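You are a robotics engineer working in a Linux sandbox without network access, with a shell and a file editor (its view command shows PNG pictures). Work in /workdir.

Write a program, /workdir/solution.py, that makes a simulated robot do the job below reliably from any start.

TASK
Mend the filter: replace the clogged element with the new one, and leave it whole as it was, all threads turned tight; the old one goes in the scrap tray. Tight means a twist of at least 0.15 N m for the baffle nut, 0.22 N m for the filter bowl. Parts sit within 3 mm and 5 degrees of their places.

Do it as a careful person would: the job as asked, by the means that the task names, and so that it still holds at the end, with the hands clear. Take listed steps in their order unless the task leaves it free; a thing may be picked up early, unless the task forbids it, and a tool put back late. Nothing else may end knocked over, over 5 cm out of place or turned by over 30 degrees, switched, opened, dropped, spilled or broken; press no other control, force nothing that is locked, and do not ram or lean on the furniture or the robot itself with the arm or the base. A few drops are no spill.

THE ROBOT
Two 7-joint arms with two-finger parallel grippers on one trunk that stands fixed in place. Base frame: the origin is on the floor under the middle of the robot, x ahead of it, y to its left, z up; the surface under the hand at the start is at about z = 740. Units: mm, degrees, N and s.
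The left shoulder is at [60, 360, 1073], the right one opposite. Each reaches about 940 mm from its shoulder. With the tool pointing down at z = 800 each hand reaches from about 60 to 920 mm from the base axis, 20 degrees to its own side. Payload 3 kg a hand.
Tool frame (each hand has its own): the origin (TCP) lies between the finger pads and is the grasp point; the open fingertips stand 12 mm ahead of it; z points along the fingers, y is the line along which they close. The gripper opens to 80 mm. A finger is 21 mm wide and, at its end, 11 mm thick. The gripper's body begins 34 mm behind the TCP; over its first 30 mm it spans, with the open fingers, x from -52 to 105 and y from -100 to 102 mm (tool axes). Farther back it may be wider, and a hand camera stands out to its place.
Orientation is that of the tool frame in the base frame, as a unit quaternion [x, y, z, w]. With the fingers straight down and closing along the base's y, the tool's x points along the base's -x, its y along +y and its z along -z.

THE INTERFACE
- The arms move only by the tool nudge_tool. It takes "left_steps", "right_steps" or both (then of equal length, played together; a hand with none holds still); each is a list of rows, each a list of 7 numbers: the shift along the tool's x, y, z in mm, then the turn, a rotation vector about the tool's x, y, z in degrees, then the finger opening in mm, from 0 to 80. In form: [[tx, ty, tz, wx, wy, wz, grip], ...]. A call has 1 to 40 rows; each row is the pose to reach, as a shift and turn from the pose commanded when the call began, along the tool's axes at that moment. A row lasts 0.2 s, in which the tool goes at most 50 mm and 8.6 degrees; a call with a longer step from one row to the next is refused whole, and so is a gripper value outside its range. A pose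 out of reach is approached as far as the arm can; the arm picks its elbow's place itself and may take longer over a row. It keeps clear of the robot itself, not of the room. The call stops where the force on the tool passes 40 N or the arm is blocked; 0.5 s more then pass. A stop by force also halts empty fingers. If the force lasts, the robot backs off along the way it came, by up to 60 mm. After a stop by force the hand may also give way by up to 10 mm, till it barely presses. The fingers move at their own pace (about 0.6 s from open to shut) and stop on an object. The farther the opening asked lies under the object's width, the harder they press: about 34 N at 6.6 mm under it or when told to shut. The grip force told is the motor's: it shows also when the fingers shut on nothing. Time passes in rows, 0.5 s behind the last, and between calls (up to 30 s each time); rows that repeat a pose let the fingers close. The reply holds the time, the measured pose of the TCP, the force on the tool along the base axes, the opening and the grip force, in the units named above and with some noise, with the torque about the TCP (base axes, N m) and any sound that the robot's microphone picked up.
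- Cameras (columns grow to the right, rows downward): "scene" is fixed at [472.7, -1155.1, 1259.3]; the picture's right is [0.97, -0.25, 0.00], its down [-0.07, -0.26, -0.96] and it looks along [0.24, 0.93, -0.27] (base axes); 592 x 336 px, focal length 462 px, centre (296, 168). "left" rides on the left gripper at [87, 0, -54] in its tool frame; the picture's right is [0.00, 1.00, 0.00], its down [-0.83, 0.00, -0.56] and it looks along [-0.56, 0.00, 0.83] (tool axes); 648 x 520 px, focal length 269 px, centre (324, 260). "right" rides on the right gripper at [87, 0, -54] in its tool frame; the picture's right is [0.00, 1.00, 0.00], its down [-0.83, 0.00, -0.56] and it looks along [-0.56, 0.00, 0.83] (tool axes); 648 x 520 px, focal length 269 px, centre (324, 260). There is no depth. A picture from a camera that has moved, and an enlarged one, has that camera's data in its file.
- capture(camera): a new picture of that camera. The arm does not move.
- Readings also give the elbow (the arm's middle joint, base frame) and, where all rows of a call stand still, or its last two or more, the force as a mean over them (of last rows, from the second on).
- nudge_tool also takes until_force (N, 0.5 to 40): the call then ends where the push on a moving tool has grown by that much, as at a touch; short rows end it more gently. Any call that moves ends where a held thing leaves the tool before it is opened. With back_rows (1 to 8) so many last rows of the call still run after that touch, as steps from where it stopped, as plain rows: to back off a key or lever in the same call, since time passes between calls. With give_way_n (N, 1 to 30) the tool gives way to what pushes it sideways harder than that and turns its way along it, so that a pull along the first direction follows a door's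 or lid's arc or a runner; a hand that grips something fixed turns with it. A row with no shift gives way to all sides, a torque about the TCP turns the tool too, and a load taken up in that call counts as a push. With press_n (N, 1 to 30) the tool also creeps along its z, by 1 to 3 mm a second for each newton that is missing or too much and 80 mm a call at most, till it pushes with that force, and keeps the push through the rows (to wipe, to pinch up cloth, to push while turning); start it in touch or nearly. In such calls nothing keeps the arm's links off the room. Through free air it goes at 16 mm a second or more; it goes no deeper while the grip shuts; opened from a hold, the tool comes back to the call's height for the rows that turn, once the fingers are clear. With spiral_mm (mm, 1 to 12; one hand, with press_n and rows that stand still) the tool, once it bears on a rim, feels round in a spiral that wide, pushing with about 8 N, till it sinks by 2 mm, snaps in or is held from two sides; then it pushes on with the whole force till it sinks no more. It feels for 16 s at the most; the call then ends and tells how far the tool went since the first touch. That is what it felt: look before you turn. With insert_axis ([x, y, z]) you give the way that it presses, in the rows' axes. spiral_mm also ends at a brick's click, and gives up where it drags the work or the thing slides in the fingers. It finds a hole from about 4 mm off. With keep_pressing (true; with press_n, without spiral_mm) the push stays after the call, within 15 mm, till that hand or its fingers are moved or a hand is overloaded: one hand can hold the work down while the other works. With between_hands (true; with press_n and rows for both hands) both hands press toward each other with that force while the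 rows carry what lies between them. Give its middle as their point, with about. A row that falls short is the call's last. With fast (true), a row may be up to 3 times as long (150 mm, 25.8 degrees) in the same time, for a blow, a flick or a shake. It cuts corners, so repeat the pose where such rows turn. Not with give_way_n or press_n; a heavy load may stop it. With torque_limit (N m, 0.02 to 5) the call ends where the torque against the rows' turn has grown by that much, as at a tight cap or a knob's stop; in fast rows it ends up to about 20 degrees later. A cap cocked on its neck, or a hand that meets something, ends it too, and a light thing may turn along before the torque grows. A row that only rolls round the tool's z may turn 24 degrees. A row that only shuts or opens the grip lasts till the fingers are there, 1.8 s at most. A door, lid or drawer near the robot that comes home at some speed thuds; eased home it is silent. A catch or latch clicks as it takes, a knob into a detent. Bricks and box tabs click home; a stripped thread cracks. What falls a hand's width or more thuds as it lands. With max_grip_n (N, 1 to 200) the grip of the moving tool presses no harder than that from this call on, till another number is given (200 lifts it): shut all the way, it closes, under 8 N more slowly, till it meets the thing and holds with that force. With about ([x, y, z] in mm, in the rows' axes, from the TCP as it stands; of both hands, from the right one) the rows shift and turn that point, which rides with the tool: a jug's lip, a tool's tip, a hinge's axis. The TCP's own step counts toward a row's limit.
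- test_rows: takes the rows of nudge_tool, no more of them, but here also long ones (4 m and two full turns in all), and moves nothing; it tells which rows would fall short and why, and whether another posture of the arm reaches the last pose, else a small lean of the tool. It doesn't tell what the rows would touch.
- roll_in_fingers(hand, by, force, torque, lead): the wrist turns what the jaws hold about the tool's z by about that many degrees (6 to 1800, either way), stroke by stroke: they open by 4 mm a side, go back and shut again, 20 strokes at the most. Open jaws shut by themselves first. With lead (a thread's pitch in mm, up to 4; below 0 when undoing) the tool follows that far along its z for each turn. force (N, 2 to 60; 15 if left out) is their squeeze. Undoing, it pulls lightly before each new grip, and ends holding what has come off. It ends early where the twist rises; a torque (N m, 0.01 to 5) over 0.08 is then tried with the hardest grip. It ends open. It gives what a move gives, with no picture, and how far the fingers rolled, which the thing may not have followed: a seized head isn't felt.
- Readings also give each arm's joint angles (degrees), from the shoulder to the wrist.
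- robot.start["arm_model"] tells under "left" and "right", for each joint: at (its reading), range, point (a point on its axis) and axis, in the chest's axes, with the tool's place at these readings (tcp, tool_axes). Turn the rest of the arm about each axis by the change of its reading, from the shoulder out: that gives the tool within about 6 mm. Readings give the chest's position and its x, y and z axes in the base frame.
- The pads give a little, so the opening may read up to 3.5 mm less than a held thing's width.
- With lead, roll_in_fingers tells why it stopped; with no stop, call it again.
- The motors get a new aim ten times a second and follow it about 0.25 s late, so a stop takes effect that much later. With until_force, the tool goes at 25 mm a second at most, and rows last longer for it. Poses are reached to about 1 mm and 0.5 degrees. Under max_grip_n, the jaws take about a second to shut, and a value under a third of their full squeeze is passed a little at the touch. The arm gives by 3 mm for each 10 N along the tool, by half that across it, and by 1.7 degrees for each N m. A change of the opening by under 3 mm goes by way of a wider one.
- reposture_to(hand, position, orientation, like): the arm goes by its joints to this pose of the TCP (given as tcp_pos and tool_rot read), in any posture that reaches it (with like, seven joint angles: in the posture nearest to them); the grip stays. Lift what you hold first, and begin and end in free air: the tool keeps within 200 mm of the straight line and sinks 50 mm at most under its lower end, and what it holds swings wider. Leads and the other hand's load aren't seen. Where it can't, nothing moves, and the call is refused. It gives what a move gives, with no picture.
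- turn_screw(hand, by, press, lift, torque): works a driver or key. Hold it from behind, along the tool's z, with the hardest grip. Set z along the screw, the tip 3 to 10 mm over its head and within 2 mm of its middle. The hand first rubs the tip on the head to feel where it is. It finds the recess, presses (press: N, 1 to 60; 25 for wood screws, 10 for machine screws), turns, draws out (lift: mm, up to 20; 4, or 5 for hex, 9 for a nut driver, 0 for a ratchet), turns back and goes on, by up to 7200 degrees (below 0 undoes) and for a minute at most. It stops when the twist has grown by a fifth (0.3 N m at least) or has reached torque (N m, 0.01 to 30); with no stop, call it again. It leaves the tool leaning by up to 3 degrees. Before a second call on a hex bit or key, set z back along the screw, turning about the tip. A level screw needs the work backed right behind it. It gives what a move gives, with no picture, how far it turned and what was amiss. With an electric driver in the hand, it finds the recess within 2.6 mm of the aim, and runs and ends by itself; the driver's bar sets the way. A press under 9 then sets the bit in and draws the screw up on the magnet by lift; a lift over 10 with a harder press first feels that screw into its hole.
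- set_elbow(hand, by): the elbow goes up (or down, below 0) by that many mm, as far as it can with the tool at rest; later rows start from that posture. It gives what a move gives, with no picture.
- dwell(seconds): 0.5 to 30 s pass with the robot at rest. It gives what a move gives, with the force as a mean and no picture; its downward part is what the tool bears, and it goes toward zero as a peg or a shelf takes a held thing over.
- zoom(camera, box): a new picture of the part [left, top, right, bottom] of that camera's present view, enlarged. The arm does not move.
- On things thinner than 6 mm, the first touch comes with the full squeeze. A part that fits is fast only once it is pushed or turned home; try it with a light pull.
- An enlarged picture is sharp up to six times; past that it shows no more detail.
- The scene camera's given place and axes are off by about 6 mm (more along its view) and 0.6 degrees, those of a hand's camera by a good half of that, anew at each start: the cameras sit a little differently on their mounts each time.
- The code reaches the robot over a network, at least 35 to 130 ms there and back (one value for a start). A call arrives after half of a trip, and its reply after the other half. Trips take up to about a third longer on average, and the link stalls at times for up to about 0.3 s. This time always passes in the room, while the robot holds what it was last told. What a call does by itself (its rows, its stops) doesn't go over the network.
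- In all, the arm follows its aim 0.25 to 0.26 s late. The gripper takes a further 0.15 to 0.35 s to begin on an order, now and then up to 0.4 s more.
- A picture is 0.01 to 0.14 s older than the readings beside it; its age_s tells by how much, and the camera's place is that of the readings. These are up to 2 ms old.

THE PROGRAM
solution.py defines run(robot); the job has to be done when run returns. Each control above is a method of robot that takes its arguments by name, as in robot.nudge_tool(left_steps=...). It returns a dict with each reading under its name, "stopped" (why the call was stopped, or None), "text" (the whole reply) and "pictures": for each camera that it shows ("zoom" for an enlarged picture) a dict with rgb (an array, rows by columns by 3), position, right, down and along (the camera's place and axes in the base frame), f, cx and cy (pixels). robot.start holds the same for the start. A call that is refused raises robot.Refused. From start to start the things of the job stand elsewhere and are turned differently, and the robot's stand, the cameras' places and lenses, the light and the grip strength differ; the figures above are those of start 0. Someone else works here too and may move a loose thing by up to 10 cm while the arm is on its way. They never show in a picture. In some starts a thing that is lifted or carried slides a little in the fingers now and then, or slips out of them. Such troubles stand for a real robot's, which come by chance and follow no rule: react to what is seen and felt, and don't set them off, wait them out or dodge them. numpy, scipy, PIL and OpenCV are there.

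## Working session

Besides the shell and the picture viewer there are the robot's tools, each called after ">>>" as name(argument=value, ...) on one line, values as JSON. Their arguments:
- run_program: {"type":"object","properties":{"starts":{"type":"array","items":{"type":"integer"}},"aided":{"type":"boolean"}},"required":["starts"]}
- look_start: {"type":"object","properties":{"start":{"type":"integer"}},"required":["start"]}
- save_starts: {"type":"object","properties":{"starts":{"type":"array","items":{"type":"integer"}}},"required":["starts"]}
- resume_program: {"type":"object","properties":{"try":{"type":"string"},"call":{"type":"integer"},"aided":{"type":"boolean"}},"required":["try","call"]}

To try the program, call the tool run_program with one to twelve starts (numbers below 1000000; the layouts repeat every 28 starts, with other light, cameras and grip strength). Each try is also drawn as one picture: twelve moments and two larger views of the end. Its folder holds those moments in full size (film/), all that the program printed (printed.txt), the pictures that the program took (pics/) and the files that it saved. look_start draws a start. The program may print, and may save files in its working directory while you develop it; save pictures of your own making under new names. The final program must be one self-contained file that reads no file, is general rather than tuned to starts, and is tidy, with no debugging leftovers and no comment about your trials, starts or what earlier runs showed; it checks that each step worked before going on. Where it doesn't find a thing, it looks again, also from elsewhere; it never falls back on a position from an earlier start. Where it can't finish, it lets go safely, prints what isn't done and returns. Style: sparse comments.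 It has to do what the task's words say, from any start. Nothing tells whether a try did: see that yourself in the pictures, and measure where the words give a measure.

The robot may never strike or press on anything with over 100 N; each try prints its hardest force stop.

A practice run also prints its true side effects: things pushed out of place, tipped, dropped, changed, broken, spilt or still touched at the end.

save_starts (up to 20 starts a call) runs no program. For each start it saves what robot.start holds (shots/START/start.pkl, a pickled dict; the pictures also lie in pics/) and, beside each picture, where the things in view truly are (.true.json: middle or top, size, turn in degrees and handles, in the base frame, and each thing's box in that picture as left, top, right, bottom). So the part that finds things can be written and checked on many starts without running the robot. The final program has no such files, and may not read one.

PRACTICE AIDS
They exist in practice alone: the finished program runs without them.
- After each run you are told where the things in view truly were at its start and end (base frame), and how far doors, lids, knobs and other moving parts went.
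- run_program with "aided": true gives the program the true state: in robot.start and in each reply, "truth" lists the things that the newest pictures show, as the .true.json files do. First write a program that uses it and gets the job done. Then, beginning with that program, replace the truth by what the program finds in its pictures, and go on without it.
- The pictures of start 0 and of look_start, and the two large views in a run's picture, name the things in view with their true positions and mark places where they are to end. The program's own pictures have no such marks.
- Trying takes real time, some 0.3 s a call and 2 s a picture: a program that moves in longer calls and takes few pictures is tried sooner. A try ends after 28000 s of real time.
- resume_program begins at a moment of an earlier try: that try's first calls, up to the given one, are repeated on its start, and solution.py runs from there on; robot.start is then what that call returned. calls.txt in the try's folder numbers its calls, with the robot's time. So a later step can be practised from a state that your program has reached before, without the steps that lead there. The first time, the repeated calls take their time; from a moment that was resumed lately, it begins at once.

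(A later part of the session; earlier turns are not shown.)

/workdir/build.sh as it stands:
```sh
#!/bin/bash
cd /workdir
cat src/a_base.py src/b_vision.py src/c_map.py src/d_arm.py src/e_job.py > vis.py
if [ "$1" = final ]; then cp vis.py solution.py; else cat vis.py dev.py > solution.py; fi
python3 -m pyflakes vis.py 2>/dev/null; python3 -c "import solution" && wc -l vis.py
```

```bash
cd /workdir && cat src/e_job.py; cat dev.py
```

```text
# ---------------------------------------------------------------- the job

def tilt_cost(tilt, limit):
    return 0.15 * abs(tilt) + 2 * (tilt / max(limit, 1)) ** 2


def tilt_allowed(part, tilt):
    """The tilt at which a part may be let go; one that is upside down can only be laid on its side."""
    return part.lean_ok if tilt < 135 else 90


class Job:
    def __init__(self, robot):
        self.robot = robot
        self.arms = [Arm(robot, 'right'), Arm(robot, 'left')]
        self.bench = Bench()
        self.windows = 0.0  # bearing of the guard's windows as found
        self.bad_yaws = []  # turns of the hand at which a pick has failed in this step
        self.steps = [('find the filter and the new element', self.survey, None)]
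        self.steps += [(f'take off the {part.name}', self.take_off, part) for part in (GUARD, BOWL, NUT)]
        self.steps.append(('put the clogged element in the scrap tray', self.scrap, OLD))
        self.steps += [(f'fit the {part.name}', self.put_on, part) for part in (NEW, NUT, BOWL, GUARD)]
        self.steps.append(('see that the clogged element is still in the tray', self.check_scrap, OLD))

    def do(self):
        while self.steps:
            self.attempt(*self.steps[0])
            print(f'Done: {self.steps.pop(0)[0]}.')

    def attempt(self, title, step, part):
        self.bad_yaws = []
        for count in range(TRIES):
            try:
                if count:
                    self.let_go()
                if count and part:
                    self.locate(part)
                return step(part)
            except Retry as trouble:
                print(f'Trouble on the way to {title}: {trouble}.')
        raise Failed(f'{TRIES} tries to {title} failed')

    def finish(self):
        for _ in range(3):
            try:
                self.let_go()
                return self.use(None)
            except (Failed, Retry, self.robot.Refused) as trouble:
                print(f'Trouble in clearing the hands: {trouble}.')

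    # ------------------------------------------------------------ getting about

    def nearest(self, point):
        return min(self.arms, key=lambda arm: norm(arm.shoulder[:2] - point[:2]) + 30 * arm.sign)

    def travel(self, arm, goal):
        """Cross to above a pose, high enough for the hand and its load to pass over everything."""
        points = hand_points(arm.reading('grip_width'))
        if arm.load:
            points = np.vstack([points, *rims(arm.load, arm.grasp)])
        tops, height = swell(self.bench.heights(arm.load), 16), TABLE
        for aim in [arm.aim] + arm.aim.way_to(goal, 10, 5):
            offsets = aim.rot.apply(points)
            height = max(height, np.max(tops[cell_of(aim.p + offsets)] - offsets[:, 2]) + 6)
        if height > arm.aim.p[2] + 1:
            arm.go(arm.aim.at_least(height))
        arm.go(goal.at_least(height), hold=1)

    def lower(self, arm, goal):
        if norm(goal.p - arm.aim.p) > 0.5 and arm.go(goal, step=10, until_force=4):
            if norm(goal.p - arm.aim.p) > 3:
                raise Retry('something is in the way')

    def use(self, arm):
        """Bring the other hand out of this one's way."""
        for other in self.arms:
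            home = Aim(np.array([470.0, 400.0 * other.sign, 1080.0]), 0.0, np.zeros(2))
            if other is not arm and norm(other.aim.p - home.p) > 30:
                other.go(other.aim.at_least(TABLE + 220))
                self.travel(other, home)

    def let_go(self):
        """Set down whatever is held, and lift both hands clear."""
        for arm in self.arms:
            if arm.slipped:
                self.bench.poses[arm.slipped] = self.bench.landing(arm.slipped, arm.load_pose())
                arm.slipped = None
            if arm.load:
                arm.go(arm.aim.moved(30 * UP), step=10)
                spot = self.bench.free_spot(arm.load, arm.shoulder)
                self.set_down(arm, spot, tilt_allowed(arm.load, arm.load_pose().tilt))
            if arm.opening < arm.reading('grip_width') - 3 and arm.reading('grip_width') > 8:
                arm.go(opening=arm.reading('grip_width') + GAPE, hold=3)
            if arm.aim.p[2] < TABLE + 200:
                arm.go(arm.aim.at_least(TABLE + 200), step=15)

    # ------------------------------------------------------------ looking

    def hover(self, arm, point, turn, height):
        """Bring the hand over a point, leaning as far as the reach asks, and take a picture."""
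        self.use(arm)
        yaw = arm.middle_yaw(point) - turn * arm.sign
        out = unit((point - arm.shoulder)[:2])
        for lean in range(0, 55, 5):
            aim = Aim(np.array([*(point[:2] - out * np.tan(np.radians(lean)) * (height - point[2])), height]),
                      yaw, out * lean)
            if arm.strain(aim.p, aim.rot.as_matrix()) < 2 + lean / 8:
                break
        if arm.opening < 80:
            arm.go(arm.aim.at_least(TABLE + 180), opening=arm.opening)
        arm.opening = 80.0
        self.travel(arm, aim)
        return arm.view()

    def circle(self, arm, point, radius, height):
        """Wide and enlarged pictures of one place from three sides."""
        wide, close = [], []
        for turn in (-100, 0, 100):
            wide.append(self.hover(arm, point, turn, height))
            close.append(arm.close_up(wide[-1], point, radius))
        return wide, close

    def overview(self, turn):
        y = -60 if self.bench.filter is None else self.bench.filter[1]
        stations = ((self.arms[1], 680, y + 190), (self.arms[0], 680, y - 370), (self.arms[0], 690, y - 130))
        return [self.hover(arm, np.array([x, y, TABLE]), turn, TABLE + 300) for arm, x, y in stations]

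    def survey(self, _):
        """Find the filter, set the cameras by it, and map the bench."""
        bench = self.bench
        views = [View(self.robot.start['pictures'][arm.side], arm.camera, ABOVE_FINGERS) for arm in self.arms]
        for turn in SIDES:
            views += self.overview(turn)
            found = search(views, GUARD, (560, -450, HEAD), (920, 350, HEAD + 70))
            found = [pose for pose in found if pose.score > 0.3 and pose.tilt < 12]
            if found:
                break
        else:
            raise Failed('the filter was not found')
        guard, close = standing(GUARD, [*found[0].mid[:2], HEAD]), []
        main = self.nearest(guard.mid)
        for arm in sorted(self.arms, key=lambda arm: arm is main):
            wide, enlarged = self.circle(arm, guard.mid, 68, TABLE + 210)
            views, close = views + wide, close + enlarged
        place, used = calibrate(close, guard)
        if used < 4:
            raise Retry('the filter could not be measured')
        for view in views + close:
            view.aim()
        bench.filter = place[:2]
        bench.poses = {part: bench.seated(part) for part in (OLD, NUT, BOWL, GUARD)}
        self.windows = window_turn(close, bench.poses[GUARD])
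        bench.survey(views)
        bench.tray = find_tray(views)
        bench.poses[NEW] = self.hunt(NEW, views)
        bench.survey(views)

    def examine(self, part, guess, views):
        """Look closely at one place and give the likeliest pose there. The wide pictures are added to views."""
        point, size = guess.mid, part.length / 2 + part.radius + 15
        wide, close = self.circle(self.nearest(point), point, size, max(TABLE + 170, point[2] + part.length / 2 + 70))
        views += wide
        guesses = search(close, part, np.maximum(point - size, [0, -9999, TABLE]), point + size)[:2] + [guess]
        return best_first(scrutinise(close, part, guess) for guess in guesses)[0]

    def hunt(self, part, views, examined=()):
        """Search the whole bench, from more sides and with less certainty if need be."""
        examined, places = list(examined), []
        for count in range(len(SIDES) + 1):
            views += self.overview(SIDES[count - 1]) if count else []
            guesses = search(views, part, (530, -560, TABLE), (980, 400, TABLE + 20 + part.length))
            for guess in [guess for guess in guesses if guess.score > 0.3]:
                if all(norm(guess.mid - place) > 20 for place in places):
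                    places.append(guess.mid)
                    examined = best_first(examined + [self.examine(part, guess, views)])
                    if examined[0].score > part.sure:
                        break
            if examined and examined[0].score > part.sure - 0.04 * count:
                return examined[0]
        raise Failed(f'the {part.name} was not found')

    def locate(self, part):
        """Find a part that may no longer be where it was."""
        last, views = self.bench.poses[part], []
        pose = self.examine(part, last, views)
        if pose.score < part.sure:
            pose = self.hunt(part, views, [pose])
        fall = pose.mid - last.mid if last.tilt < 45 else last.axis
        if part is GUARD and pose.tilt > 45 and pose.axis[:2] @ fall[:2] < 0:
            pose.axis = -pose.axis  # its ends look alike; a thing topples away from its foot
        self.bench.poses[part] = replace(pose, turn=last.turn)

    def confirm(self, arm, part, pose):
        """The pose of a part under the hand, if it is still about the same."""
        close = [arm.close_up(arm.view(), pose.mid, part.length / 2 + part.radius + 10)]
        seen = fit(close, part, pose, 3 * np.eye(3)[:2])
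        if seen.score < part.sure - 0.3 or norm(seen.mid - pose.mid) > 9:
            raise Retry(f'the {part.name} is not where it was')
        upright_guard = part is GUARD and pose.tilt < 9
        turned = wrap(window_turn(close, seen) - self.windows - pose.turn, 60) if upright_guard else 0
        return replace(pose, mid=seen.mid, turn=pose.turn + turned)

    def look_for_tray(self):
        tray = self.bench.tray
        for count, turn in enumerate(SIDES):
            if tray is not None:
                middle = np.array([*tray.mean(axis=0), TABLE])
                self.bench.tray = find_tray([self.hover(self.nearest(middle), middle, turn, TABLE + 250)])
            if self.bench.tray is None and (count or tray is None):
                self.bench.tray = find_tray(self.overview(turn))
            if self.bench.tray is not None:
                return
        raise Failed('the scrap tray was not found')

    # ------------------------------------------------------------ choosing how to hold things

    def holds(self, arm, part, pose, pitches, turns=np.arange(0, 360, 15), grasp=None):
        """Tool places, frames and costs for holding a part at this pose, by turn and pitch."""
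        frame = frames(pose.axis, pitches, turns)
        if grasp is None:
            p = np.broadcast_to(pose.at(part, part.hold), frame.shape[:-1]).copy()
            tips = 12 * abs(frame[..., 2, 2]) + 10.5 * abs(frame[..., 2, 0])
            p[..., 2] = np.maximum(p[..., 2], pose.lowest(part) + tips + 2.5)
        else:
            p = pose.mid - frame @ grasp.mid
            p[..., 2] += part.drop(frame[..., 2, :] @ grasp.axis) - part.length / 2
        cost = arm.strain(p, frame) + np.where(abs(frame[..., 2, 1]) < 0.3, 0, np.inf)
        able = np.isfinite(cost)
        points = p[able][:, None] + hand_points(min(part.width + GAPE, 80)) @ np.swapaxes(frame[able], 1, 2)
        cost[able] += self.bench.crowding(points, part, pose)
        cost[able] += 0.5 * self.bench.crowding(points - 0.5 * STANDOFF * frame[able][:, None, :, 2], part, pose)
        return p, frame, cost

    def first_reachable(self, options):
        for cost, arm, aim, *rest in sorted(options, key=lambda option: option[0])[:25]:
            if np.isfinite(cost):
                self.use(arm)
                if arm.can_reach(aim):
                    return arm, aim, *rest
        raise Failed('there is no way to reach a part or its place')

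    def plan(self, part, goal, tilt_ok):
        """Arm and grip to take a part to its goal, or else to a free spot where it can be taken anew."""
        pose, options = self.bench.poses[part], []
        ends = [pose] + [Pose(pose.mid, -pose.axis)] * (part in (OLD, NEW) and pose.tilt > 60)
        screwed = part.pitch and self.bench.on_filter(part)
        left = abs(PITCHES[:, None] - PITCHES)
        for arm in self.arms:
            spot = self.bench.free_spot(part, arm.shoulder)
            targets = [(spot, tilt_allowed(part, pose.tilt), 20 if goal else 0)] + [(goal, tilt_ok, 0)] * bool(goal)
            for target, tilt, detour in targets:
                placing = self.holds(arm, part, target, PITCHES)[2].min(axis=0)
                placing = np.where(left <= tilt, placing + tilt_cost(left, tilt), np.inf).min(axis=1)
                placing += detour + 0.1 * abs(PITCHES) + 2 * (PITCHES != 0) + (arm is not self.nearest(self.bench.filter))
                placing[abs(PITCHES) > (0 if screwed else 30 if tilt == 0 else 180)] = np.inf
                for end in ends:
                    p, frame, cost = self.holds(arm, part, end, PITCHES)
                    cost += placing
                    for i in zip(*np.unravel_index(np.argsort(cost, axis=None)[:60], cost.shape)):
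                        aim = arm.aim_of(p[i], frame[i])
                        failures = sum(abs(wrap(aim.yaw - yaw)) < 25 for yaw in self.bad_yaws)
                        options.append((cost[i] + 0.004 * abs(aim.yaw - arm.aim.yaw) + 5 * failures, arm, aim, end, target))
        return self.first_reachable(options)

    def delivery(self, arm, target, tilt_ok):
        """The tool pose that brings the load to a target, upright within tilt_ok. The guard keeps its turn."""
        pitch = np.degrees(np.arctan2(arm.grasp.axis[0], -arm.grasp.axis[2]))
        tilts = np.arange(-(tilt_ok // 3), tilt_ok // 3 + 1) * 3.0
        turns = np.arange(-180, 180, 60 if arm.load is GUARD else 15)
        p, frame, cost = self.holds(arm, arm.load, target, pitch + tilts, turns - arm.grasp.turn, arm.grasp)
        cost += tilt_cost(tilts, tilt_ok) + 0.03 * abs(turns[:, None]) * (arm.load is GUARD)
        aims = {i: arm.aim_of(p[i], frame[i]) for i in np.ndindex(cost.shape)}
        return self.first_reachable([(cost[i] + 0.01 * abs(aim.yaw - arm.aim.yaw), arm, aim) for i, aim in aims.items()])[1]

    # ------------------------------------------------------------ handling

    def pick(self, part, goal=None, tilt_ok=0):
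        """Take hold of a part and lift it. Gives the arm and the target that the grip was chosen for."""
        arm, aim, pose, target = self.plan(part, goal, tilt_ok)
        fitted = self.bench.on_filter(part)
        self.bad_yaws.append(aim.yaw)
        arm.opening = min(part.width + GAPE + 10 * (part is NUT and pose.tilt > 20), 80.0)
        self.travel(arm, aim.back(STANDOFF))
        self.lower(arm, aim.back(STANDOFF))
        seen = self.confirm(arm, part, pose)
        if fitted:
            seen.mid = pose.mid
        aim, self.bench.poses[part] = aim.moved(seen.mid - pose.mid), seen
        arm.go(aim.back(STANDOFF - 15), step=15)
        self.lower(arm, aim)
        arm.close_on(part, seen)
        self.bad_yaws.pop()
        if part.pitch and fitted:
            self.unscrew(arm, part)
        arm.go(arm.aim.moved(15 * UP), step=4)
        return arm, target

    def set_down(self, arm, target, tilt_ok):
        part, aim, floor = arm.load, self.delivery(arm, target, tilt_ok), target.lowest(arm.load)
        self.travel(arm, aim)
        if not arm.go(aim.moved(-14 * UP), step=5, until_force=3):
            raise Retry(f'the {part.name} met nothing to stand on')
        if not arm.load_is_down(floor + 11):
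            self.bench.fixed[distance_to(target.mid) < 40] = arm.load_pose().lowest(part)
            raise Retry(f'something lies where the {part.name} is to stand')
        landed = arm.load_pose()
        self.bench.poses[part] = standing(part, [*landed.at(part, 0)[:2], floor], landed.turn)
        self.withdraw(arm)
        self.bench.poses[part] = self.confirm(arm, part, self.bench.poses[part])

    def withdraw(self, arm):
        if arm.load:
            arm.release()
        arm.go(arm.aim.moved(10 * UP), step=5)
        arm.go(arm.aim.back(STANDOFF - 5), step=20, hold=1)

    def fetch(self, part, goal, tilt_ok):
        """Pick a part up in a grip that suits its goal, standing it up or bringing it nearer first if need be."""
        for _ in range(3):
            arm, target = self.pick(part, goal, tilt_ok)
            if target is goal:
                return arm
            self.set_down(arm, target, tilt_allowed(part, self.bench.poses[part].tilt))
        raise Retry(f'no grip on the {part.name} suits its place')

    def centre(self, arm, height, yaw=None):
        aim = Aim(np.array([*self.bench.filter, height]), arm.aim.yaw if yaw is None else yaw, np.zeros(2))
        arm.go(aim, step=5, hold=1)

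    def unscrew(self, arm, part):
        arm.load = None
        for _ in range(6):
            reply = arm.roll(by=-1440, force=30, lead=-part.pitch)
            if 'come off' in (reply['stopped'] or ''):
                arm.load = part
                arm.go(opening=0, max_grip_n=part.squeeze)
                return
            if reply['stopped']:
                break
            self.centre(arm, arm.aim.p[2])
        raise Retry(f'the {part.name} did not come off its thread ({reply["stopped"]})')

    def screw_on(self, arm, part):
        turned = 0.0
        for _ in range(6):
            reply = arm.roll(by=1800, force=15, lead=part.pitch, torque=1.5 * part.tight)
            turned += abs(reply['fingers rolled'])
            if reply['stopped']:
                break
            self.centre(arm, arm.aim.p[2])
        if 'twist' not in (reply['stopped'] or '') or turned < 0.7 * 360 * part.turns:
            raise Retry(f'the {part.name} did not run home: {turned:.0f} degrees ({reply["stopped"]})')

    def tighten(self, arm, part):
        """Twist in small steps with the hardest grip till the wrist reads well over the torque asked for."""
        for _ in range(3):
            self.centre(arm, TABLE + part.seat + part.hold, arm.middle_yaw(arm.aim.p) + 40)
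            rest, twists, best = arm.twist(), [0.0], 0.0
            arm.go(opening=0, hold=6, max_grip_n=200)
            while len(twists) < 18 and best < part.tight + 0.1:
                arm.go(replace(arm.aim, yaw=arm.aim.yaw - 3 / part.pitch), turn=1, hold=1, torque_limit=2)
                twists.append(arm.twist() - rest)
                best = max(best, np.mean(twists[-2:]))
            arm.go(opening=part.width + GAPE, hold=3)
            if best > 1.25 * part.tight:
                return print(f'The {part.name} is tightened to {best:.2f} N m.')
        raise Retry(f'the {part.name} bore only {best:.2f} N m')

    # ------------------------------------------------------------ the steps

    def take_off(self, part):
        arm, spot = self.pick(part)
        self.set_down(arm, spot, tilt_allowed(part, self.bench.poses[part].tilt))

    def scrap(self, part):
        for _ in range(3):
            self.look_for_tray()
            if self.bench.in_tray(part):
                return
            goal = standing(part, [*self.bench.tray.mean(axis=0), TRAY_FLOOR])
            self.set_down(self.fetch(part, goal, 30), goal, 30)
        raise Retry(f'the {part.name} is not in the tray')

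    def check_scrap(self, part):
        self.locate(part)
        self.scrap(part)

    def put_on(self, part):
        seat = self.bench.seated(part)
        rise = part.pitch * part.turns
        entry = seat.lowest(part) + rise
        arm = self.fetch(part, seat, 0)
        aim = self.delivery(arm, seat, 0)
        self.travel(arm, aim)
        arm.heard = ''
        arm.go(aim.moved(-6 * UP), step=4, until_force=4)
        if arm.load_is_down(entry + 2):
            arm.press(8)
        else:
            arm.press(10, spiral_mm=5)
        if not arm.load_is_down(entry + 3.5):
            raise Retry(f'the {part.name} did not sink into place')
        self.bench.poses[part] = standing(part, [*self.bench.filter, entry])
        if part.pitch:
            arm.release()
            self.centre(arm, entry + part.hold)
            self.screw_on(arm, part)
            self.tighten(arm, part)
        self.bench.poses[part] = seat
        self.withdraw(arm)
        seen = self.confirm(arm, part, seat)
        if part is GUARD and ('snap' not in arm.heard or abs(seen.turn) > 4):
            raise Retry(f'the {part.name} did not snap in as it was')


def run(robot):
    job = Job(robot)
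    try:
        job.do()
    except (Failed, robot.Refused) as trouble:
        print(f'Stopped: {trouble}. Not done: {"; ".join(title for title, _, _ in job.steps)}.')
    job.finish()


# ================= development harness
import pickle, traceback, time as _time, zlib
np.set_printoptions(precision=1, suppress=True, linewidth=220)
LOG = []; _print = print
def print(*a, **k):
    LOG.append(' '.join(str(x) for x in a))
class Spy:
    def __init__(s, r):
        s.r, s.start, s.Refused = r, r.start, r.Refused
        s.T = {}; s.fresh = {}; s.clock = 0; s.note(r.start); s.n = 0
        s.rng = np.random.default_rng(zlib.crc32(repr((r.start['left_tcp_pos'], r.start['right_tcp_pos'], SEED)).encode()))
        s.budget = None; s.used = set()
    def note(s, rep):
        s.clock = rep.get('clock', s.clock)
        if rep.get('pictures') and rep.get('truth') is not None:
            s.fresh = {t['name']: t for t in rep['truth']}; s.T.update(s.fresh)
    def inject(s, f, kw):
        side = 'left' if 'left_steps' in kw else 'right'; arm = [a for a in JOB[0].arms if a.side == side][0]
        title = JOB[0].steps[0][0] if JOB[0].steps else ''
        if not arm.load or 'press_n' in kw: return None
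        if title not in s.used:
            s.used.add(title); s.budget = s.rng.uniform(5, 400) if s.rng.random() < SLIP.get(arm.load.name, 0) else None
        if s.budget is None: return None
        rows = kw[side + '_steps']; P = np.vstack([[0, 0, 0], np.array(rows)[:, :3]]); d = np.cumsum(np.linalg.norm(np.diff(P, axis=0), axis=1))
        if d[-1] < s.budget: s.budget -= d[-1]; return None
        k = int(np.searchsorted(d, s.budget)); s.budget = None; w = min(80, arm.load.width + 14)
        new = rows[:k] + [r[:6] + [w] for r in (rows[k:] + rows[-1:] * 2)[:3]]
        f(**{side + '_steps': new}); rep = f(**{side + '_steps': [[0] * 7] * 5}); rep = dict(rep); rep['stopped'] = 'INJECTED SLIP'
        return rep
    def __getattr__(s, name):
        f = getattr(s.r, name)
        def call(**kw):
            rep = (name == 'nudge_tool' and SLIP and s.inject(f, kw)) or f(**kw); s.note(rep); s.n += 1
            ex = [l for l in rep['text'].split('\n') if l.startswith(('heard', 'fingers rolled', 'the right tool', 'the left tool'))]
            if name == 'test_rows':
                if 'every row is in reach' not in rep: print('   test:', rep['text'][:120])
            elif rep.get('stopped') or ex:
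                side = kw.get('hand') or ('left' if 'left_steps' in kw else 'right')
                print(f"   t{s.clock:.0f} {side[0]} {rep.get(side+'_tcp_pos')} w{rep.get(side+'_grip_width')}", (rep['stopped'] or '').split(';')[0].replace('the force on the tool changed by as much as was asked','touch').replace('stopped in ','').replace(f' ({side} hand)','')[:100], [e.replace(f'the {side} tool went since the first touch','went') for e in ex] or '')
            return rep
        return call
SPY = None; SAVED = []; TAG = ['']
def tp(name):
    t = SPY.fresh.get(name) or SPY.T.get(name)
    return 'T?' if not t else f"T{[int(x) for x in t['centre']]} t{t['tilt']} y{t['yaw']:.0f}" + ('' if name in SPY.fresh else '(old)')
def fmt(p): return 'None' if p is None else f'{p.mid} t{p.tilt:.0f} s{p.score:.2f}'
_vinit = View.__init__
def vinit(self, pic, camera, rows=None, level=None):
    _vinit(self, pic, camera, rows, level)
    if SAVE and TAG[0]:
        SAVED.append(dict(tag=TAG[0], pic={**pic, 'rgb': cv2.imencode('.jpg', pic['rgb'], [cv2.IMWRITE_JPEG_QUALITY, 98, cv2.IMWRITE_JPEG_SAMPLING_FACTOR, cv2.IMWRITE_JPEG_SAMPLING_FACTOR_444])[1]}, rows=rows, level=level, cam=(camera.cast, camera.shift, camera.turn), truth=dict(SPY.fresh), clock=SPY.clock,
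                          arms={a.side: (a.aim.p, a.aim.rot.as_matrix(), a.reading('grip_width'), a.grasp and (a.grasp.mid.copy(), a.grasp.axis)) for a in JOB[0].arms}))
View.__init__ = vinit
JOB = []
def hook(name, before=None, after=None, cls=Job):
    f = getattr(cls, name)
    def g(self, *a, **k):
        old = TAG[0]
        if before: before(self, *a)
        try:
            out = f(self, *a, **k)
        finally:
            TAG[0] = old
        if after: after(self, out, *a)
        return out
    setattr(cls, name, g)
def tag(t): TAG[0] = t
def a_survey(self, out, _):
    print(f't{SPY.clock:.0f} filter', self.bench.filter, tp('bowl guard'), 'win %.1f' % self.windows, 'tray', None if self.bench.tray is None else self.bench.tray.mean(0), tp('scrap tray'))
hook('survey', None, a_survey)
hook('hunt', lambda s, part, *a: tag('hunt ' + part.name))
hook('look_for_tray', lambda s: tag('tray scrap tray'), lambda s, out: print(f'  t{SPY.clock:.0f} tray', s.bench.tray.mean(0), np.linalg.norm(np.diff(s.bench.tray[:3], axis=0), axis=1), tp('scrap tray')))
hook('examine', lambda s, part, *a: tag('examine ' + part.name), lambda s, out, part, p, v: print(f'  t{SPY.clock:.0f} examine', part.name, fmt(p), '->', fmt(out), tp(part.name)))
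hook('locate', None, lambda s, out, part: print(f'  t{SPY.clock:.0f} LOCATED', part.name, fmt(s.bench.poses[part]), 'axis', (100 * s.bench.poses[part].axis).round(), tp(part.name)))
def a_plan(self, out, part, goal, tilt):
    arm, aim, pose, target = out
    print(f'  t{SPY.clock:.0f} #{SPY.n} plan', part.name, arm.side, aim.p, 'yaw %.0f' % aim.yaw, aim.lean, '->', target.mid, 'goal' if target is goal else 'spot')
hook('plan', None, a_plan)
hook('delivery', None, lambda s, aim, arm, *a: print(f'  t{SPY.clock:.0f} deliver', aim.p, 'yaw %.0f' % aim.yaw, aim.lean))
TW = []
hook('twist', None, lambda s, out: TW.append(int(100 * out)), Arm)
hook('tighten', lambda *a: TW.clear(), lambda s, out, arm, part: print('  twists', TW))
_fit = fit; LAST = [None]
def fit(*a, **k):
    LAST[0] = _fit(*a, **k); return LAST[0]
def b_down(self, h): LAST[0] = None; tag('down ' + self.load.name); self.before = self.load_pose()
hook('load_is_down', b_down, lambda s, out, h: LAST[0] and print(f'  t{SPY.clock:.0f} down?', out, s.load.name, s.before.mid, 'seen', fmt(LAST[0]), tp(s.load.name)), Arm)
_confirm = Job.confirm
def confirm(self, arm, part, pose):
    tag('confirm ' + part.name); out = None
    try:
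        out = _confirm(self, arm, part, pose); return out
    finally:
        tag(''); print(f'  t{SPY.clock:.0f} confirm', part.name, pose.mid, '->', fmt(LAST[0]), tp(part.name), 'turn %.0f' % out.turn if part is GUARD and out else '')
Job.confirm = confirm
_init = Job.__init__
def init(self, robot):
    _init(self, robot); JOB.append(self)
Job.__init__ = init
_run = run
def run(robot):
    global SPY
    SPY = Spy(robot)
    try:
        _run(SPY)
    except Exception:
        print(traceback.format_exc())
    print('END t', SPY.clock, 'cpu', _time.process_time())
    open('log.txt', 'w').write('\n'.join(LOG) + '\n')
    if SAVE: pickle.dump(SAVED, open('views.pkl', 'wb'))
SAVE = True; SEED = 0
SLIP = {p.name: 0.6 for p in (GUARD, BOWL, NUT, OLD, NEW)}
```

```bash
cd /workdir && sed -i 's/^SLIP = .*/SLIP = {}/' dev.py && ./build.sh && grep -n "heard" runs/015_start10/calls.txt | head -3; grep -rn "heard" e*.py lib*.py src_v1/*.py | head; ls runs | tail -20; nproc
```

```text
1181 vis.py
012_start9
013_start26
014_start0
014_start1
014_start13
014_start7
015_start10
015_start13
015_start16
015_start18
015_start19
015_start2
015_start20
015_start26
015_start3
015_start4
015_start7
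015_start9
016_start4
017_start4
2
```

```bash
cd /workdir && ls runs/015_start10 runs/017_start4; head -c 1500 runs/015_start10/calls.txt; grep -rn "snap" runs/*/log.txt runs/*/printed.txt 2>/dev/null | head -5; cat /tmp/exp.py | head -40
```

```text
runs/015_start10:
calls.txt
film
film.png
map.npy
pics
printed.txt
solution.py
views.pkl

runs/017_start4:
calls.txt
film
film.png
log.txt
pics
printed.txt
solution.py
1 1.3 s nudge_tool
2 3.1 s nudge_tool
3 5.2 s nudge_tool
4 5.3 s capture
5 6.2 s nudge_tool
6 8.9 s nudge_tool
7 11.0 s nudge_tool
8 11.1 s capture
9 13.5 s nudge_tool
10 13.6 s capture
11 15.7 s nudge_tool
12 18.1 s nudge_tool
13 21.7 s nudge_tool
14 21.8 s capture
15 21.9 s zoom
16 25.3 s nudge_tool
17 25.4 s capture
18 25.5 s zoom
19 29.0 s nudge_tool
20 29.1 s capture
21 29.2 s zoom
22 30.1 s nudge_tool
23 34.9 s nudge_tool
24 36.3 s nudge_tool
25 39.5 s nudge_tool
26 39.5 s capture
27 39.9 s zoom
28 44.2 s nudge_tool
29 44.3 s capture
30 44.4 s zoom
31 48.3 s nudge_tool
32 48.4 s capture
33 48.5 s zoom
34 74.0 s nudge_tool
35 76.0 s nudge_tool
36 76.1 s capture
37 76.3 s zoom
38 79.8 s nudge_tool
39 79.9 s capture
40 80.0 s zoom
41 83.5 s nudge_tool
42 83.6 s capture
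43 83.8 s zoom
44 88.5 s test_rows
45 90.1 s nudge_tool
46 90.9 s nudge_tool
47 90.9 s capture
48 91.1 s zoom
49 92.0 s nudge_tool
50 94.3 s nudge_tool
51 97.3 s nudge_tool
52 98.7 s nudge_tool
53 99.0 s test_rows
54 99.0 s capture
55 99.2 s zoom
56 100.8 s nudge_tool
57 103.2 s nudge_tool
58 103.2 s capture
59 103.3 s zoom
60 111.6 s nudge_tool
61 113.2 s nudge_tool
62 114.2 s nudge_tool
63 115.6 s nudge_tool
64 115.7 s capture
65 115.8 s zoom
66 116.5 s test_rows
67 118.0 s nudge_tool
68 119.9 s nudge_tool
69 120.7 s nudge_tool
70 120.8 s capture
71 121.0 s zoom
72 122.3 s nudge_tool
73 124.6 s nudge_tool
74 127.4 s nudge_tool
75 189.8 s roll_in_fingers
76 190.8 s nudge_tool
77 222.3 s roll_in_fingers
78 2runs/010_start1/printed.txt:64:     ['heard: snap', 'stops so far: 1, the hardest at 40 N']
runs/014_start0/printed.txt:75:   t1038 r [729.7, -88.8, 869.3] w54.9 row 33 (right hand): touch ['heard: snap']
runs/014_start1/printed.txt:76:   t1012 r [730.8, -90.7, 868.8] w56.4 row 33 (right hand): touch ['heard: snap']
runs/015_start10/printed.txt:309:   t1105 r [733.1, -91.2, 868.3] w54.9  ['the right tool went since the first touch: [3.3, -0.6, -78.2]', 'heard: snap']
runs/015_start13/printed.txt:225:   t1003 r [730.0, -89.1, 867.4] w54.9 row 32 (right hand): touch ['heard: snap']

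import sys
np.set_printoptions(precision=2, suppress=True, linewidth=220)
def run(robot):
    out = open('log.txt', 'w')
    arm = Arm(robot, 'right')
    arm.opening = 43
    def state(tag, n=4):
        R = [robot.dwell(seconds=0.5) for _ in range(n)]
        t = [x for x in robot.capture(camera='right')['truth'] if x['name'] == 'baffle nut']
        arm.reply = R[-1]
        m = arm.measured()
        print(tag, 'cmd %.1f meas %.1f' % (arm.aim.yaw, m.yaw), 'nut', t and t[0]['yaw'], 'Tz', np.array([r['right_wrist_torque'][2] for r in R]), 'F', np.mean([r['right_wrist_force'] for r in R], 0).round(0), 'p', m.p.round(1), 'w', arm.reading('grip_width'), arm.reading('gripper_force'), file=out)
    arm.go(Aim(np.array([730, -90, 860.0]), arm.middle_yaw(arm.aim.p) + 40, np.zeros(2)), step=5, hold=1)
    state('open')
    arm.go(opening=0, hold=6, max_grip_n=200)
    state('shut')
    for k in range(14):
        arm.go(replace(arm.aim, yaw=arm.aim.yaw - 3), turn=1, hold=1, torque_limit=2)
        state('t%d' % k)
    arm.go(opening=43, hold=3); state('open')
    arm.go(opening=0, hold=6, max_grip_n=200); state('shut')
    for k in range(10):
        arm.go(replace(arm.aim, yaw=arm.aim.yaw + 3), turn=1, hold=1, torque_limit=2)
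        state('u%d' % k)
    out.close()
```

>>> run_program(starts=[5,6,8,11,12,14,15,17,21,22,23,24], aided=true)

```text
start 5: the program ran to its end; ended at 1003 s after 306 calls; force stops 0; side effects: none; picture: runs/018_start5/film.png
truly, at the start (base frame, mm): new element middle [840.0, -326.0, 758.0], turned -15.0 degrees; baffle nut middle [730.0, -90.0, 852.0], turned -90.0 degrees; filter bowl middle [730.0, -90.0, 847.0], turned -90.0 degrees; bowl guard middle [730.0, -90.0, 834.0], turned -90.0 degrees; clogged element middle [730.0, -90.0, 824.0], turned -90.0 degrees; flt scrap top [830.0, 100.0, 744.0], turned -90.0 degrees; scrap tray middle [830.0, 100.0, 755.0], turned -90.0 degrees; front cap middle [689.0, -485.0, 766.0], turned -90.0 degrees; black barrel middle [802.0, -473.0, 809.0], turned 0.0 degrees; spares block middle [820.0, -270.0, 751.0], turned -90.0 degrees
truly, at the end (base frame, mm): new element middle [729.0, -90.0, 824.0], turned -16.0 degrees; baffle nut middle [730.0, -90.0, 852.0], turned -107.0 degrees; filter bowl middle [730.0, -90.0, 848.0], turned -60.0 degrees; bowl guard middle [730.0, -90.0, 834.0], turned -91.0 degrees; clogged element middle [831.0, 98.0, 762.0], turned -89.0 degrees; flt scrap top [830.0, 100.0, 744.0], turned -90.0 degrees; front cap middle [689.0, -485.0, 766.0], turned -90.0 degrees; buffer ring middle [695.0, -555.0, 766.0], turned 0.0 degrees; black barrel middle [802.0, -473.0, 809.0], turned 0.0 degrees; barrel board middle [740.0, -510.0, 752.0], turned -90.0 degrees

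start 6: the program ran to its end; ended at 1908 s after 559 calls; force stops 0; side effects: none; picture: runs/018_start6/film.png
truly, at the start (base frame, mm): new element middle [666.0, -64.0, 758.0], turned -132.0 degrees; baffle nut middle [730.0, -90.0, 852.0], turned -90.0 degrees; filter bowl middle [730.0, -90.0, 847.0], turned -90.0 degrees; bowl guard middle [730.0, -90.0, 834.0], turned -90.0 degrees; clogged element middle [730.0, -90.0, 824.0], turned -90.0 degrees; flt scrap top [830.0, 100.0, 744.0], turned -90.0 degrees; front cap middle [689.0, -485.0, 766.0], turned -90.0 degrees; black barrel middle [802.0, -473.0, 809.0], turned 0.0 degrees; scrap tray middle [830.0, 100.0, 755.0], turned -90.0 degrees; buffer ring middle [695.0, -555.0, 766.0], turned 0.0 degrees; barrel board middle [740.0, -510.0, 752.0], turned -90.0 degrees; piston rod middle [802.0, -552.0, 843.0], turned 0.0 degrees; spares block middle [820.0, -270.0, 751.0], turned -90.0 degrees
truly, at the end (base frame, mm): new element middle [730.0, -90.0, 824.0], turned -128.0 degrees; baffle nut middle [730.0, -90.0, 852.0], turned -127.0 degrees; filter bowl middle [730.0, -90.0, 848.0], turned -146.0 degrees; bowl guard middle [730.0, -90.0, 834.0], turned -90.0 degrees; clogged element middle [831.0, 100.0, 762.0], turned -89.0 degrees; flt scrap top [830.0, 100.0, 744.0], turned -90.0 degrees; front cap middle [689.0, -485.0, 766.0], turned -90.0 degrees; buffer ring middle [695.0, -555.0, 766.0], turned 0.0 degrees; black barrel middle [802.0, -473.0, 809.0], turned 0.0 degrees; barrel board middle [740.0, -510.0, 752.0], turned -90.0 degrees

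start 8: the program ran to its end; ended at 1504 s after 546 calls; force stops 0; side effects: none; picture: runs/018_start8/film.png
truly, at the start (base frame, mm): new element middle [727.0, -239.0, 758.0], turned -151.0 degrees; baffle nut middle [730.0, -40.0, 852.0], turned -90.0 degrees; filter bowl middle [730.0, -40.0, 847.0], turned -90.0 degrees; bowl guard middle [730.0, -40.0, 834.0], turned -90.0 degrees; clogged element middle [730.0, -40.0, 824.0], turned -90.0 degrees; flt scrap top [830.0, 150.0, 744.0], turned -90.0 degrees; black barrel middle [802.0, -423.0, 809.0], turned 0.0 degrees; front cap middle [689.0, -435.0, 766.0], turned -90.0 degrees; buffer ring middle [695.0, -505.0, 766.0], turned 0.0 degrees; piston rod middle [802.0, -502.0, 843.0], turned 0.0 degrees; barrel board middle [740.0, -460.0, 752.0], turned -90.0 degrees; spares block middle [820.0, -220.0, 751.0], turned -90.0 degrees; scrap tray middle [830.0, 150.0, 755.0], turned -90.0 degrees
truly, at the end (base frame, mm): new element middle [730.0, -40.0, 824.0], turned -152.0 degrees; baffle nut middle [730.0, -40.0, 852.0], turned -94.0 degrees; filter bowl middle [730.0, -40.0, 848.0], turned -69.0 degrees; bowl guard middle [730.0, -40.0, 834.0], turned -88.0 degrees; clogged element middle [832.0, 147.0, 762.0], turned -83.0 degrees; flt scrap top [830.0, 150.0, 744.0], turned -90.0 degrees; front cap middle [689.0, -435.0, 766.0], turned -90.0 degrees; buffer ring middle [695.0, -505.0, 766.0], turned 0.0 degrees; black barrel middle [802.0, -423.0, 809.0], turned 0.0 degrees; barrel board middle [740.0, -460.0, 752.0], turned -90.0 degrees; piston rod middle [802.0, -502.0, 843.0], turned 0.0 degrees; rear cap middle [693.0, -630.0, 837.0], turned -90.0 degrees

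start 11: the program ran to its end; ended at 794 s after 325 calls; force stops 0; side effects: none; picture: runs/018_start11/film.png
truly, at the start (base frame, mm): new element middle [834.0, -88.0, 758.0], turned 153.0 degrees; baffle nut middle [730.0, 10.0, 852.0], turned -90.0 degrees; filter bowl middle [730.0, 10.0, 847.0], turned -90.0 degrees; bowl guard middle [730.0, 10.0, 834.0], turned -90.0 degrees; clogged element middle [730.0, 10.0, 824.0], turned -90.0 degrees; flt scrap top [830.0, 200.0, 744.0], turned -90.0 degrees; front cap middle [689.0, -385.0, 766.0], turned -90.0 degrees; spares block middle [820.0, -170.0, 751.0], turned -90.0 degrees; black barrel middle [802.0, -373.0, 809.0], turned 0.0 degrees; scrap tray middle [830.0, 200.0, 755.0], turned -90.0 degrees; buffer ring middle [695.0, -455.0, 766.0], turned 0.0 degrees; barrel board middle [740.0, -410.0, 752.0], turned -90.0 degrees; piston rod middle [802.0, -452.0, 843.0], turned 0.0 degrees
truly, at the end (base frame, mm): new element middle [861.0, 74.0, 752.0], turned 53.0 degrees; baffle nut middle [592.0, -84.0, 749.0], turned -68.0 degrees; filter bowl middle [600.0, 113.0, 791.0], turned -75.0 degrees; bowl guard middle [716.0, -156.0, 778.0], turned -88.0 degrees; clogged element middle [833.0, 198.0, 762.0], turned -88.0 degrees; flt scrap top [830.0, 201.0, 744.0], turned -90.0 degrees; front cap middle [689.0, -385.0, 766.0], turned -90.0 degrees; buffer ring middle [695.0, -455.0, 766.0], turned 0.0 degrees; rear cap middle [693.0, -580.0, 837.0], turned -90.0 degrees; barrel board middle [740.0, -410.0, 752.0], turned -90.0 degrees; black barrel middle [802.0, -373.0, 809.0], turned 0.0 degrees; piston rod middle [802.0, -452.0, 843.0], turned 0.0 degrees

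start 12: the program ran to its end; ended at 1158 s after 438 calls; force stops 0; side effects: none; picture: runs/018_start12/film.png
truly, at the start (base frame, mm): new element middle [730.0, -169.0, 758.0], turned 75.0 degrees; baffle nut middle [730.0, 10.0, 852.0], turned -90.0 degrees; filter bowl middle [730.0, 10.0, 847.0], turned -90.0 degrees; bowl guard middle [730.0, 10.0, 834.0], turned -90.0 degrees; clogged element middle [730.0, 10.0, 824.0], turned -90.0 degrees; flt scrap top [830.0, 200.0, 744.0], turned -90.0 degrees
truly, at the end (base frame, mm): new element middle [730.0, 11.0, 824.0], turned 69.0 degrees; baffle nut middle [730.0, 10.0, 852.0], turned -134.0 degrees; filter bowl middle [730.0, 10.0, 847.0], turned 89.0 degrees; bowl guard middle [730.0, 10.0, 834.0], turned -88.0 degrees; clogged element middle [833.0, 198.0, 762.0], turned -87.0 degrees; flt scrap top [830.0, 200.0, 744.0], turned -90.0 degrees; front cap middle [689.0, -385.0, 766.0], turned -90.0 degrees; buffer ring middle [695.0, -455.0, 766.0], turned 0.0 degrees; rear cap middle [693.0, -580.0, 837.0], turned -90.0 degrees; barrel board middle [740.0, -410.0, 752.0], turned -90.0 degrees; black barrel middle [802.0, -373.0, 809.0], turned 0.0 degrees; piston rod middle [802.0, -452.0, 843.0], turned 0.0 degrees

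start 14: the program ran to its end; ended at 1150 s after 397 calls; force stops 0; side effects: none; picture: runs/018_start14/film.png
truly, at the start (base frame, mm): new element middle [815.0, -52.0, 758.0], turned -150.0 degrees; baffle nut middle [730.0, 10.0, 852.0], turned -90.0 degrees; filter bowl middle [730.0, 10.0, 847.0], turned -90.0 degrees; bowl guard middle [730.0, 10.0, 834.0], turned -90.0 degrees; clogged element middle [730.0, 10.0, 824.0], turned -90.0 degrees; flt scrap top [830.0, 200.0, 744.0], turned -90.0 degrees; front cap middle [689.0, -385.0, 766.0], turned -90.0 degrees; black barrel middle [802.0, -373.0, 809.0], turned 0.0 degrees; buffer ring middle [695.0, -455.0, 766.0], turned 0.0 degrees; barrel board middle [740.0, -410.0, 752.0], turned -90.0 degrees; piston rod middle [802.0, -452.0, 843.0], turned 0.0 degrees; spares block middle [820.0, -170.0, 751.0], turned -90.0 degrees; rear cap middle [693.0, -580.0, 837.0], turned -90.0 degrees
truly, at the end (base frame, mm): new element middle [730.0, 9.0, 824.0], turned 158.0 degrees; baffle nut middle [730.0, 10.0, 852.0], turned -112.0 degrees; filter bowl middle [730.0, 10.0, 847.0], turned 88.0 degrees; bowl guard middle [730.0, 10.0, 834.0], turned -90.0 degrees; clogged element middle [832.0, 198.0, 762.0], turned -83.0 degrees; flt scrap top [830.0, 200.0, 744.0], turned -90.0 degrees; front cap middle [689.0, -385.0, 766.0], turned -90.0 degrees; buffer ring middle [695.0, -455.0, 766.0], turned 0.0 degrees; rear cap middle [693.0, -580.0, 837.0], turned -90.0 degrees; barrel board middle [740.0, -410.0, 752.0], turned -90.0 degrees; black barrel middle [802.0, -373.0, 809.0], turned 0.0 degrees; piston rod middle [802.0, -452.0, 843.0], turned 0.0 degrees

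start 15: the program ran to its end; ended at 1103 s after 391 calls; force stops 0; side effects: none; picture: runs/018_start15/film.png
truly, at the start (base frame, mm): new element middle [734.0, -142.0, 758.0], turned 5.0 degrees; baffle nut middle [730.0, 10.0, 852.0], turned -90.0 degrees; filter bowl middle [730.0, 10.0, 847.0], turned -90.0 degrees; bowl guard middle [730.0, 10.0, 834.0], turned -90.0 degrees; clogged element middle [730.0, 10.0, 824.0], turned -90.0 degrees; flt scrap top [830.0, 200.0, 744.0], turned -90.0 degrees; front cap middle [689.0, -385.0, 766.0], turned -90.0 degrees; black barrel middle [802.0, -373.0, 809.0], turned 0.0 degrees; buffer ring middle [695.0, -455.0, 766.0], turned 0.0 degrees; barrel board middle [740.0, -410.0, 752.0], turned -90.0 degrees; spares block middle [820.0, -170.0, 751.0], turned -90.0 degrees
truly, at the end (base frame, mm): new element middle [730.0, 10.0, 824.0], turned 20.0 degrees; baffle nut middle [730.0, 10.0, 852.0], turned -128.0 degrees; filter bowl middle [730.0, 10.0, 848.0], turned 80.0 degrees; bowl guard middle [730.0, 10.0, 834.0], turned -89.0 degrees; clogged element middle [834.0, 200.0, 762.0], turned -89.0 degrees; flt scrap top [830.0, 200.0, 744.0], turned -90.0 degrees; front cap middle [689.0, -385.0, 766.0], turned -90.0 degrees; buffer ring middle [695.0, -455.0, 766.0], turned 0.0 degrees; rear cap middle [693.0, -580.0, 837.0], turned -90.0 degrees; barrel board middle [740.0, -410.0, 752.0], turned -90.0 degrees; black barrel middle [802.0, -373.0, 809.0], turned 0.0 degrees; piston rod middle [802.0, -452.0, 843.0], turned 0.0 degrees

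start 17: the program ran to its end; ended at 1167 s after 636 calls; force stops 0; side effects: none; picture: runs/018_start17/film.png
truly, at the start (base frame, mm): new element middle [784.0, -246.0, 758.0], turned -23.0 degrees; baffle nut middle [730.0, 10.0, 852.0], turned -90.0 degrees; filter bowl middle [730.0, 10.0, 847.0], turned -90.0 degrees; bowl guard middle [730.0, 10.0, 834.0], turned -90.0 degrees; clogged element middle [730.0, 10.0, 824.0], turned -90.0 degrees; flt scrap top [869.0, -66.0, 744.0], turned 5.0 degrees; front cap middle [689.0, -385.0, 766.0], turned -90.0 degrees; black barrel middle [802.0, -373.0, 809.0], turned 0.0 degrees; buffer ring middle [695.0, -455.0, 766.0], turned 0.0 degrees; piston rod middle [802.0, -452.0, 843.0], turned 0.0 degrees; barrel board middle [740.0, -410.0, 752.0], turned -90.0 degrees; rear cap middle [693.0, -580.0, 837.0], turned -90.0 degrees
truly, at the end (base frame, mm): new element middle [784.0, -246.0, 758.0], turned -23.0 degrees; baffle nut middle [592.0, -17.0, 749.0], turned -98.0 degrees; filter bowl middle [634.0, -124.0, 791.0], turned 98.0 degrees; bowl guard middle [604.0, 116.0, 778.0], turned -90.0 degrees; clogged element middle [753.0, -101.0, 758.0], turned -55.0 degrees; flt scrap top [869.0, -66.0, 744.0], turned 5.0 degrees; front cap middle [689.0, -385.0, 766.0], turned -90.0 degrees; buffer ring middle [695.0, -455.0, 766.0], turned 0.0 degrees; rear cap middle [693.0, -580.0, 837.0], turned -90.0 degrees; barrel board middle [740.0, -410.0, 752.0], turned -90.0 degrees; black barrel middle [802.0, -373.0, 809.0], turned 0.0 degrees; piston rod middle [802.0, -452.0, 843.0], turned 0.0 degrees

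start 21: the program ran to its end; ended at 1128 s after 392 calls; force stops 0; side effects: none; picture: runs/018_start21/film.png
truly, at the start (base frame, mm): new element middle [789.0, -64.0, 758.0], turned -96.0 degrees; baffle nut middle [730.0, 10.0, 852.0], turned -90.0 degrees; filter bowl middle [730.0, 10.0, 847.0], turned -90.0 degrees; bowl guard middle [730.0, 10.0, 834.0], turned -90.0 degrees; clogged element middle [730.0, 10.0, 824.0], turned -90.0 degrees; flt scrap top [830.0, 200.0, 744.0], turned -90.0 degrees; front cap middle [689.0, -385.0, 766.0], turned -90.0 degrees; black barrel middle [802.0, -373.0, 809.0], turned 0.0 degrees; buffer ring middle [695.0, -455.0, 766.0], turned 0.0 degrees; barrel board middle [740.0, -410.0, 752.0], turned -90.0 degrees; spares block middle [820.0, -170.0, 751.0], turned -90.0 degrees; piston rod middle [802.0, -452.0, 843.0], turned 0.0 degrees
truly, at the end (base frame, mm): new element middle [730.0, 11.0, 824.0], turned -97.0 degrees; baffle nut middle [730.0, 10.0, 852.0], turned -94.0 degrees; filter bowl middle [730.0, 10.0, 848.0], turned 96.0 degrees; bowl guard middle [730.0, 10.0, 834.0], turned -89.0 degrees; clogged element middle [833.0, 201.0, 762.0], turned -87.0 degrees; flt scrap top [830.0, 200.0, 744.0], turned -90.0 degrees; front cap middle [689.0, -385.0, 766.0], turned -90.0 degrees; buffer ring middle [695.0, -455.0, 766.0], turned 0.0 degrees; rear cap middle [693.0, -580.0, 837.0], turned -90.0 degrees; barrel board middle [740.0, -410.0, 752.0], turned -90.0 degrees; black barrel middle [802.0, -373.0, 809.0], turned 0.0 degrees; piston rod middle [802.0, -452.0, 843.0], turned 0.0 degrees

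start 22: the program ran to its end; ended at 1808 s after 463 calls; force stops 0; side effects: none; picture: runs/018_start22/film.png
truly, at the start (base frame, mm): new element middle [802.0, -72.0, 758.0], turned 136.0 degrees; baffle nut middle [730.0, -90.0, 852.0], turned -90.0 degrees; filter bowl middle [730.0, -90.0, 847.0], turned -90.0 degrees; bowl guard middle [730.0, -90.0, 834.0], turned -90.0 degrees; clogged element middle [730.0, -90.0, 824.0], turned -90.0 degrees; flt scrap top [830.0, 100.0, 744.0], turned -90.0 degrees; front cap middle [689.0, -485.0, 766.0], turned -90.0 degrees
truly, at the end (base frame, mm): new element middle [730.0, -91.0, 824.0], turned 121.0 degrees; baffle nut middle [730.0, -90.0, 852.0], turned -124.0 degrees; filter bowl middle [730.0, -90.0, 848.0], turned 60.0 degrees; bowl guard middle [730.0, -90.0, 834.0], turned -90.0 degrees; clogged element middle [831.0, 97.0, 762.0], turned -90.0 degrees; flt scrap top [830.0, 100.0, 744.0], turned -90.0 degrees; front cap middle [689.0, -485.0, 766.0], turned -90.0 degrees; buffer ring middle [695.0, -555.0, 766.0], turned 0.0 degrees; black barrel middle [802.0, -473.0, 809.0], turned 0.0 degrees; barrel board middle [740.0, -510.0, 752.0], turned -90.0 degrees

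start 23: the program ran to its end; ended at 1612 s after 471 calls; force stops 0; side effects: none; picture: runs/018_start23/film.png
truly, at the start (base frame, mm): new element middle [802.0, -124.0, 758.0], turned 155.0 degrees; baffle nut middle [730.0, -90.0, 852.0], turned -90.0 degrees; filter bowl middle [730.0, -90.0, 847.0], turned -90.0 degrees; bowl guard middle [730.0, -90.0, 834.0], turned -90.0 degrees; clogged element middle [730.0, -90.0, 824.0], turned -90.0 degrees; flt scrap top [830.0, 100.0, 744.0], turned -90.0 degrees; front cap middle [689.0, -485.0, 766.0], turned -90.0 degrees
truly, at the end (base frame, mm): new element middle [730.0, -89.0, 824.0], turned 153.0 degrees; baffle nut middle [730.0, -90.0, 852.0], turned -122.0 degrees; filter bowl middle [730.0, -90.0, 848.0], turned 108.0 degrees; bowl guard middle [730.0, -90.0, 834.0], turned -90.0 degrees; clogged element middle [832.0, 99.0, 762.0], turned -89.0 degrees; flt scrap top [830.0, 100.0, 744.0], turned -90.0 degrees; front cap middle [689.0, -485.0, 766.0], turned -90.0 degrees; buffer ring middle [695.0, -555.0, 766.0], turned 0.0 degrees; black barrel middle [802.0, -473.0, 809.0], turned 0.0 degrees; barrel board middle [740.0, -510.0, 752.0], turned -90.0 degrees

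start 24: the program ran to its end; ended at 1092 s after 363 calls; force stops 0; side effects: none; picture: runs/018_start24/film.png
truly, at the start (base frame, mm): new element middle [720.0, -127.0, 758.0], turned -61.0 degrees; baffle nut middle [730.0, 10.0, 852.0], turned -90.0 degrees; filter bowl middle [730.0, 10.0, 847.0], turned -90.0 degrees; bowl guard middle [730.0, 10.0, 834.0], turned -90.0 degrees; clogged element middle [730.0, 10.0, 824.0], turned -90.0 degrees; flt scrap top [830.0, 200.0, 744.0], turned -90.0 degrees; black barrel middle [802.0, -373.0, 809.0], turned 0.0 degrees; front cap middle [689.0, -385.0, 766.0], turned -90.0 degrees; piston rod middle [802.0, -452.0, 843.0], turned 0.0 degrees; buffer ring middle [695.0, -455.0, 766.0], turned 0.0 degrees; barrel board middle [740.0, -410.0, 752.0], turned -90.0 degrees
truly, at the end (base frame, mm): new element middle [731.0, 10.0, 824.0], turned -61.0 degrees; baffle nut middle [730.0, 10.0, 852.0], turned -124.0 degrees; filter bowl middle [730.0, 10.0, 848.0], turned 79.0 degrees; bowl guard middle [730.0, 10.0, 834.0], turned -86.0 degrees; clogged element middle [832.0, 198.0, 762.0], turned -88.0 degrees; flt scrap top [830.0, 200.0, 744.0], turned -90.0 degrees; front cap middle [689.0, -385.0, 766.0], turned -90.0 degrees; buffer ring middle [695.0, -455.0, 766.0], turned 0.0 degrees; rear cap middle [693.0, -580.0, 837.0], turned -90.0 degrees; barrel board middle [740.0, -410.0, 752.0], turned -90.0 degrees; black barrel middle [802.0, -373.0, 809.0], turned 0.0 degrees; piston rod middle [802.0, -452.0, 843.0], turned 0.0 degrees
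```

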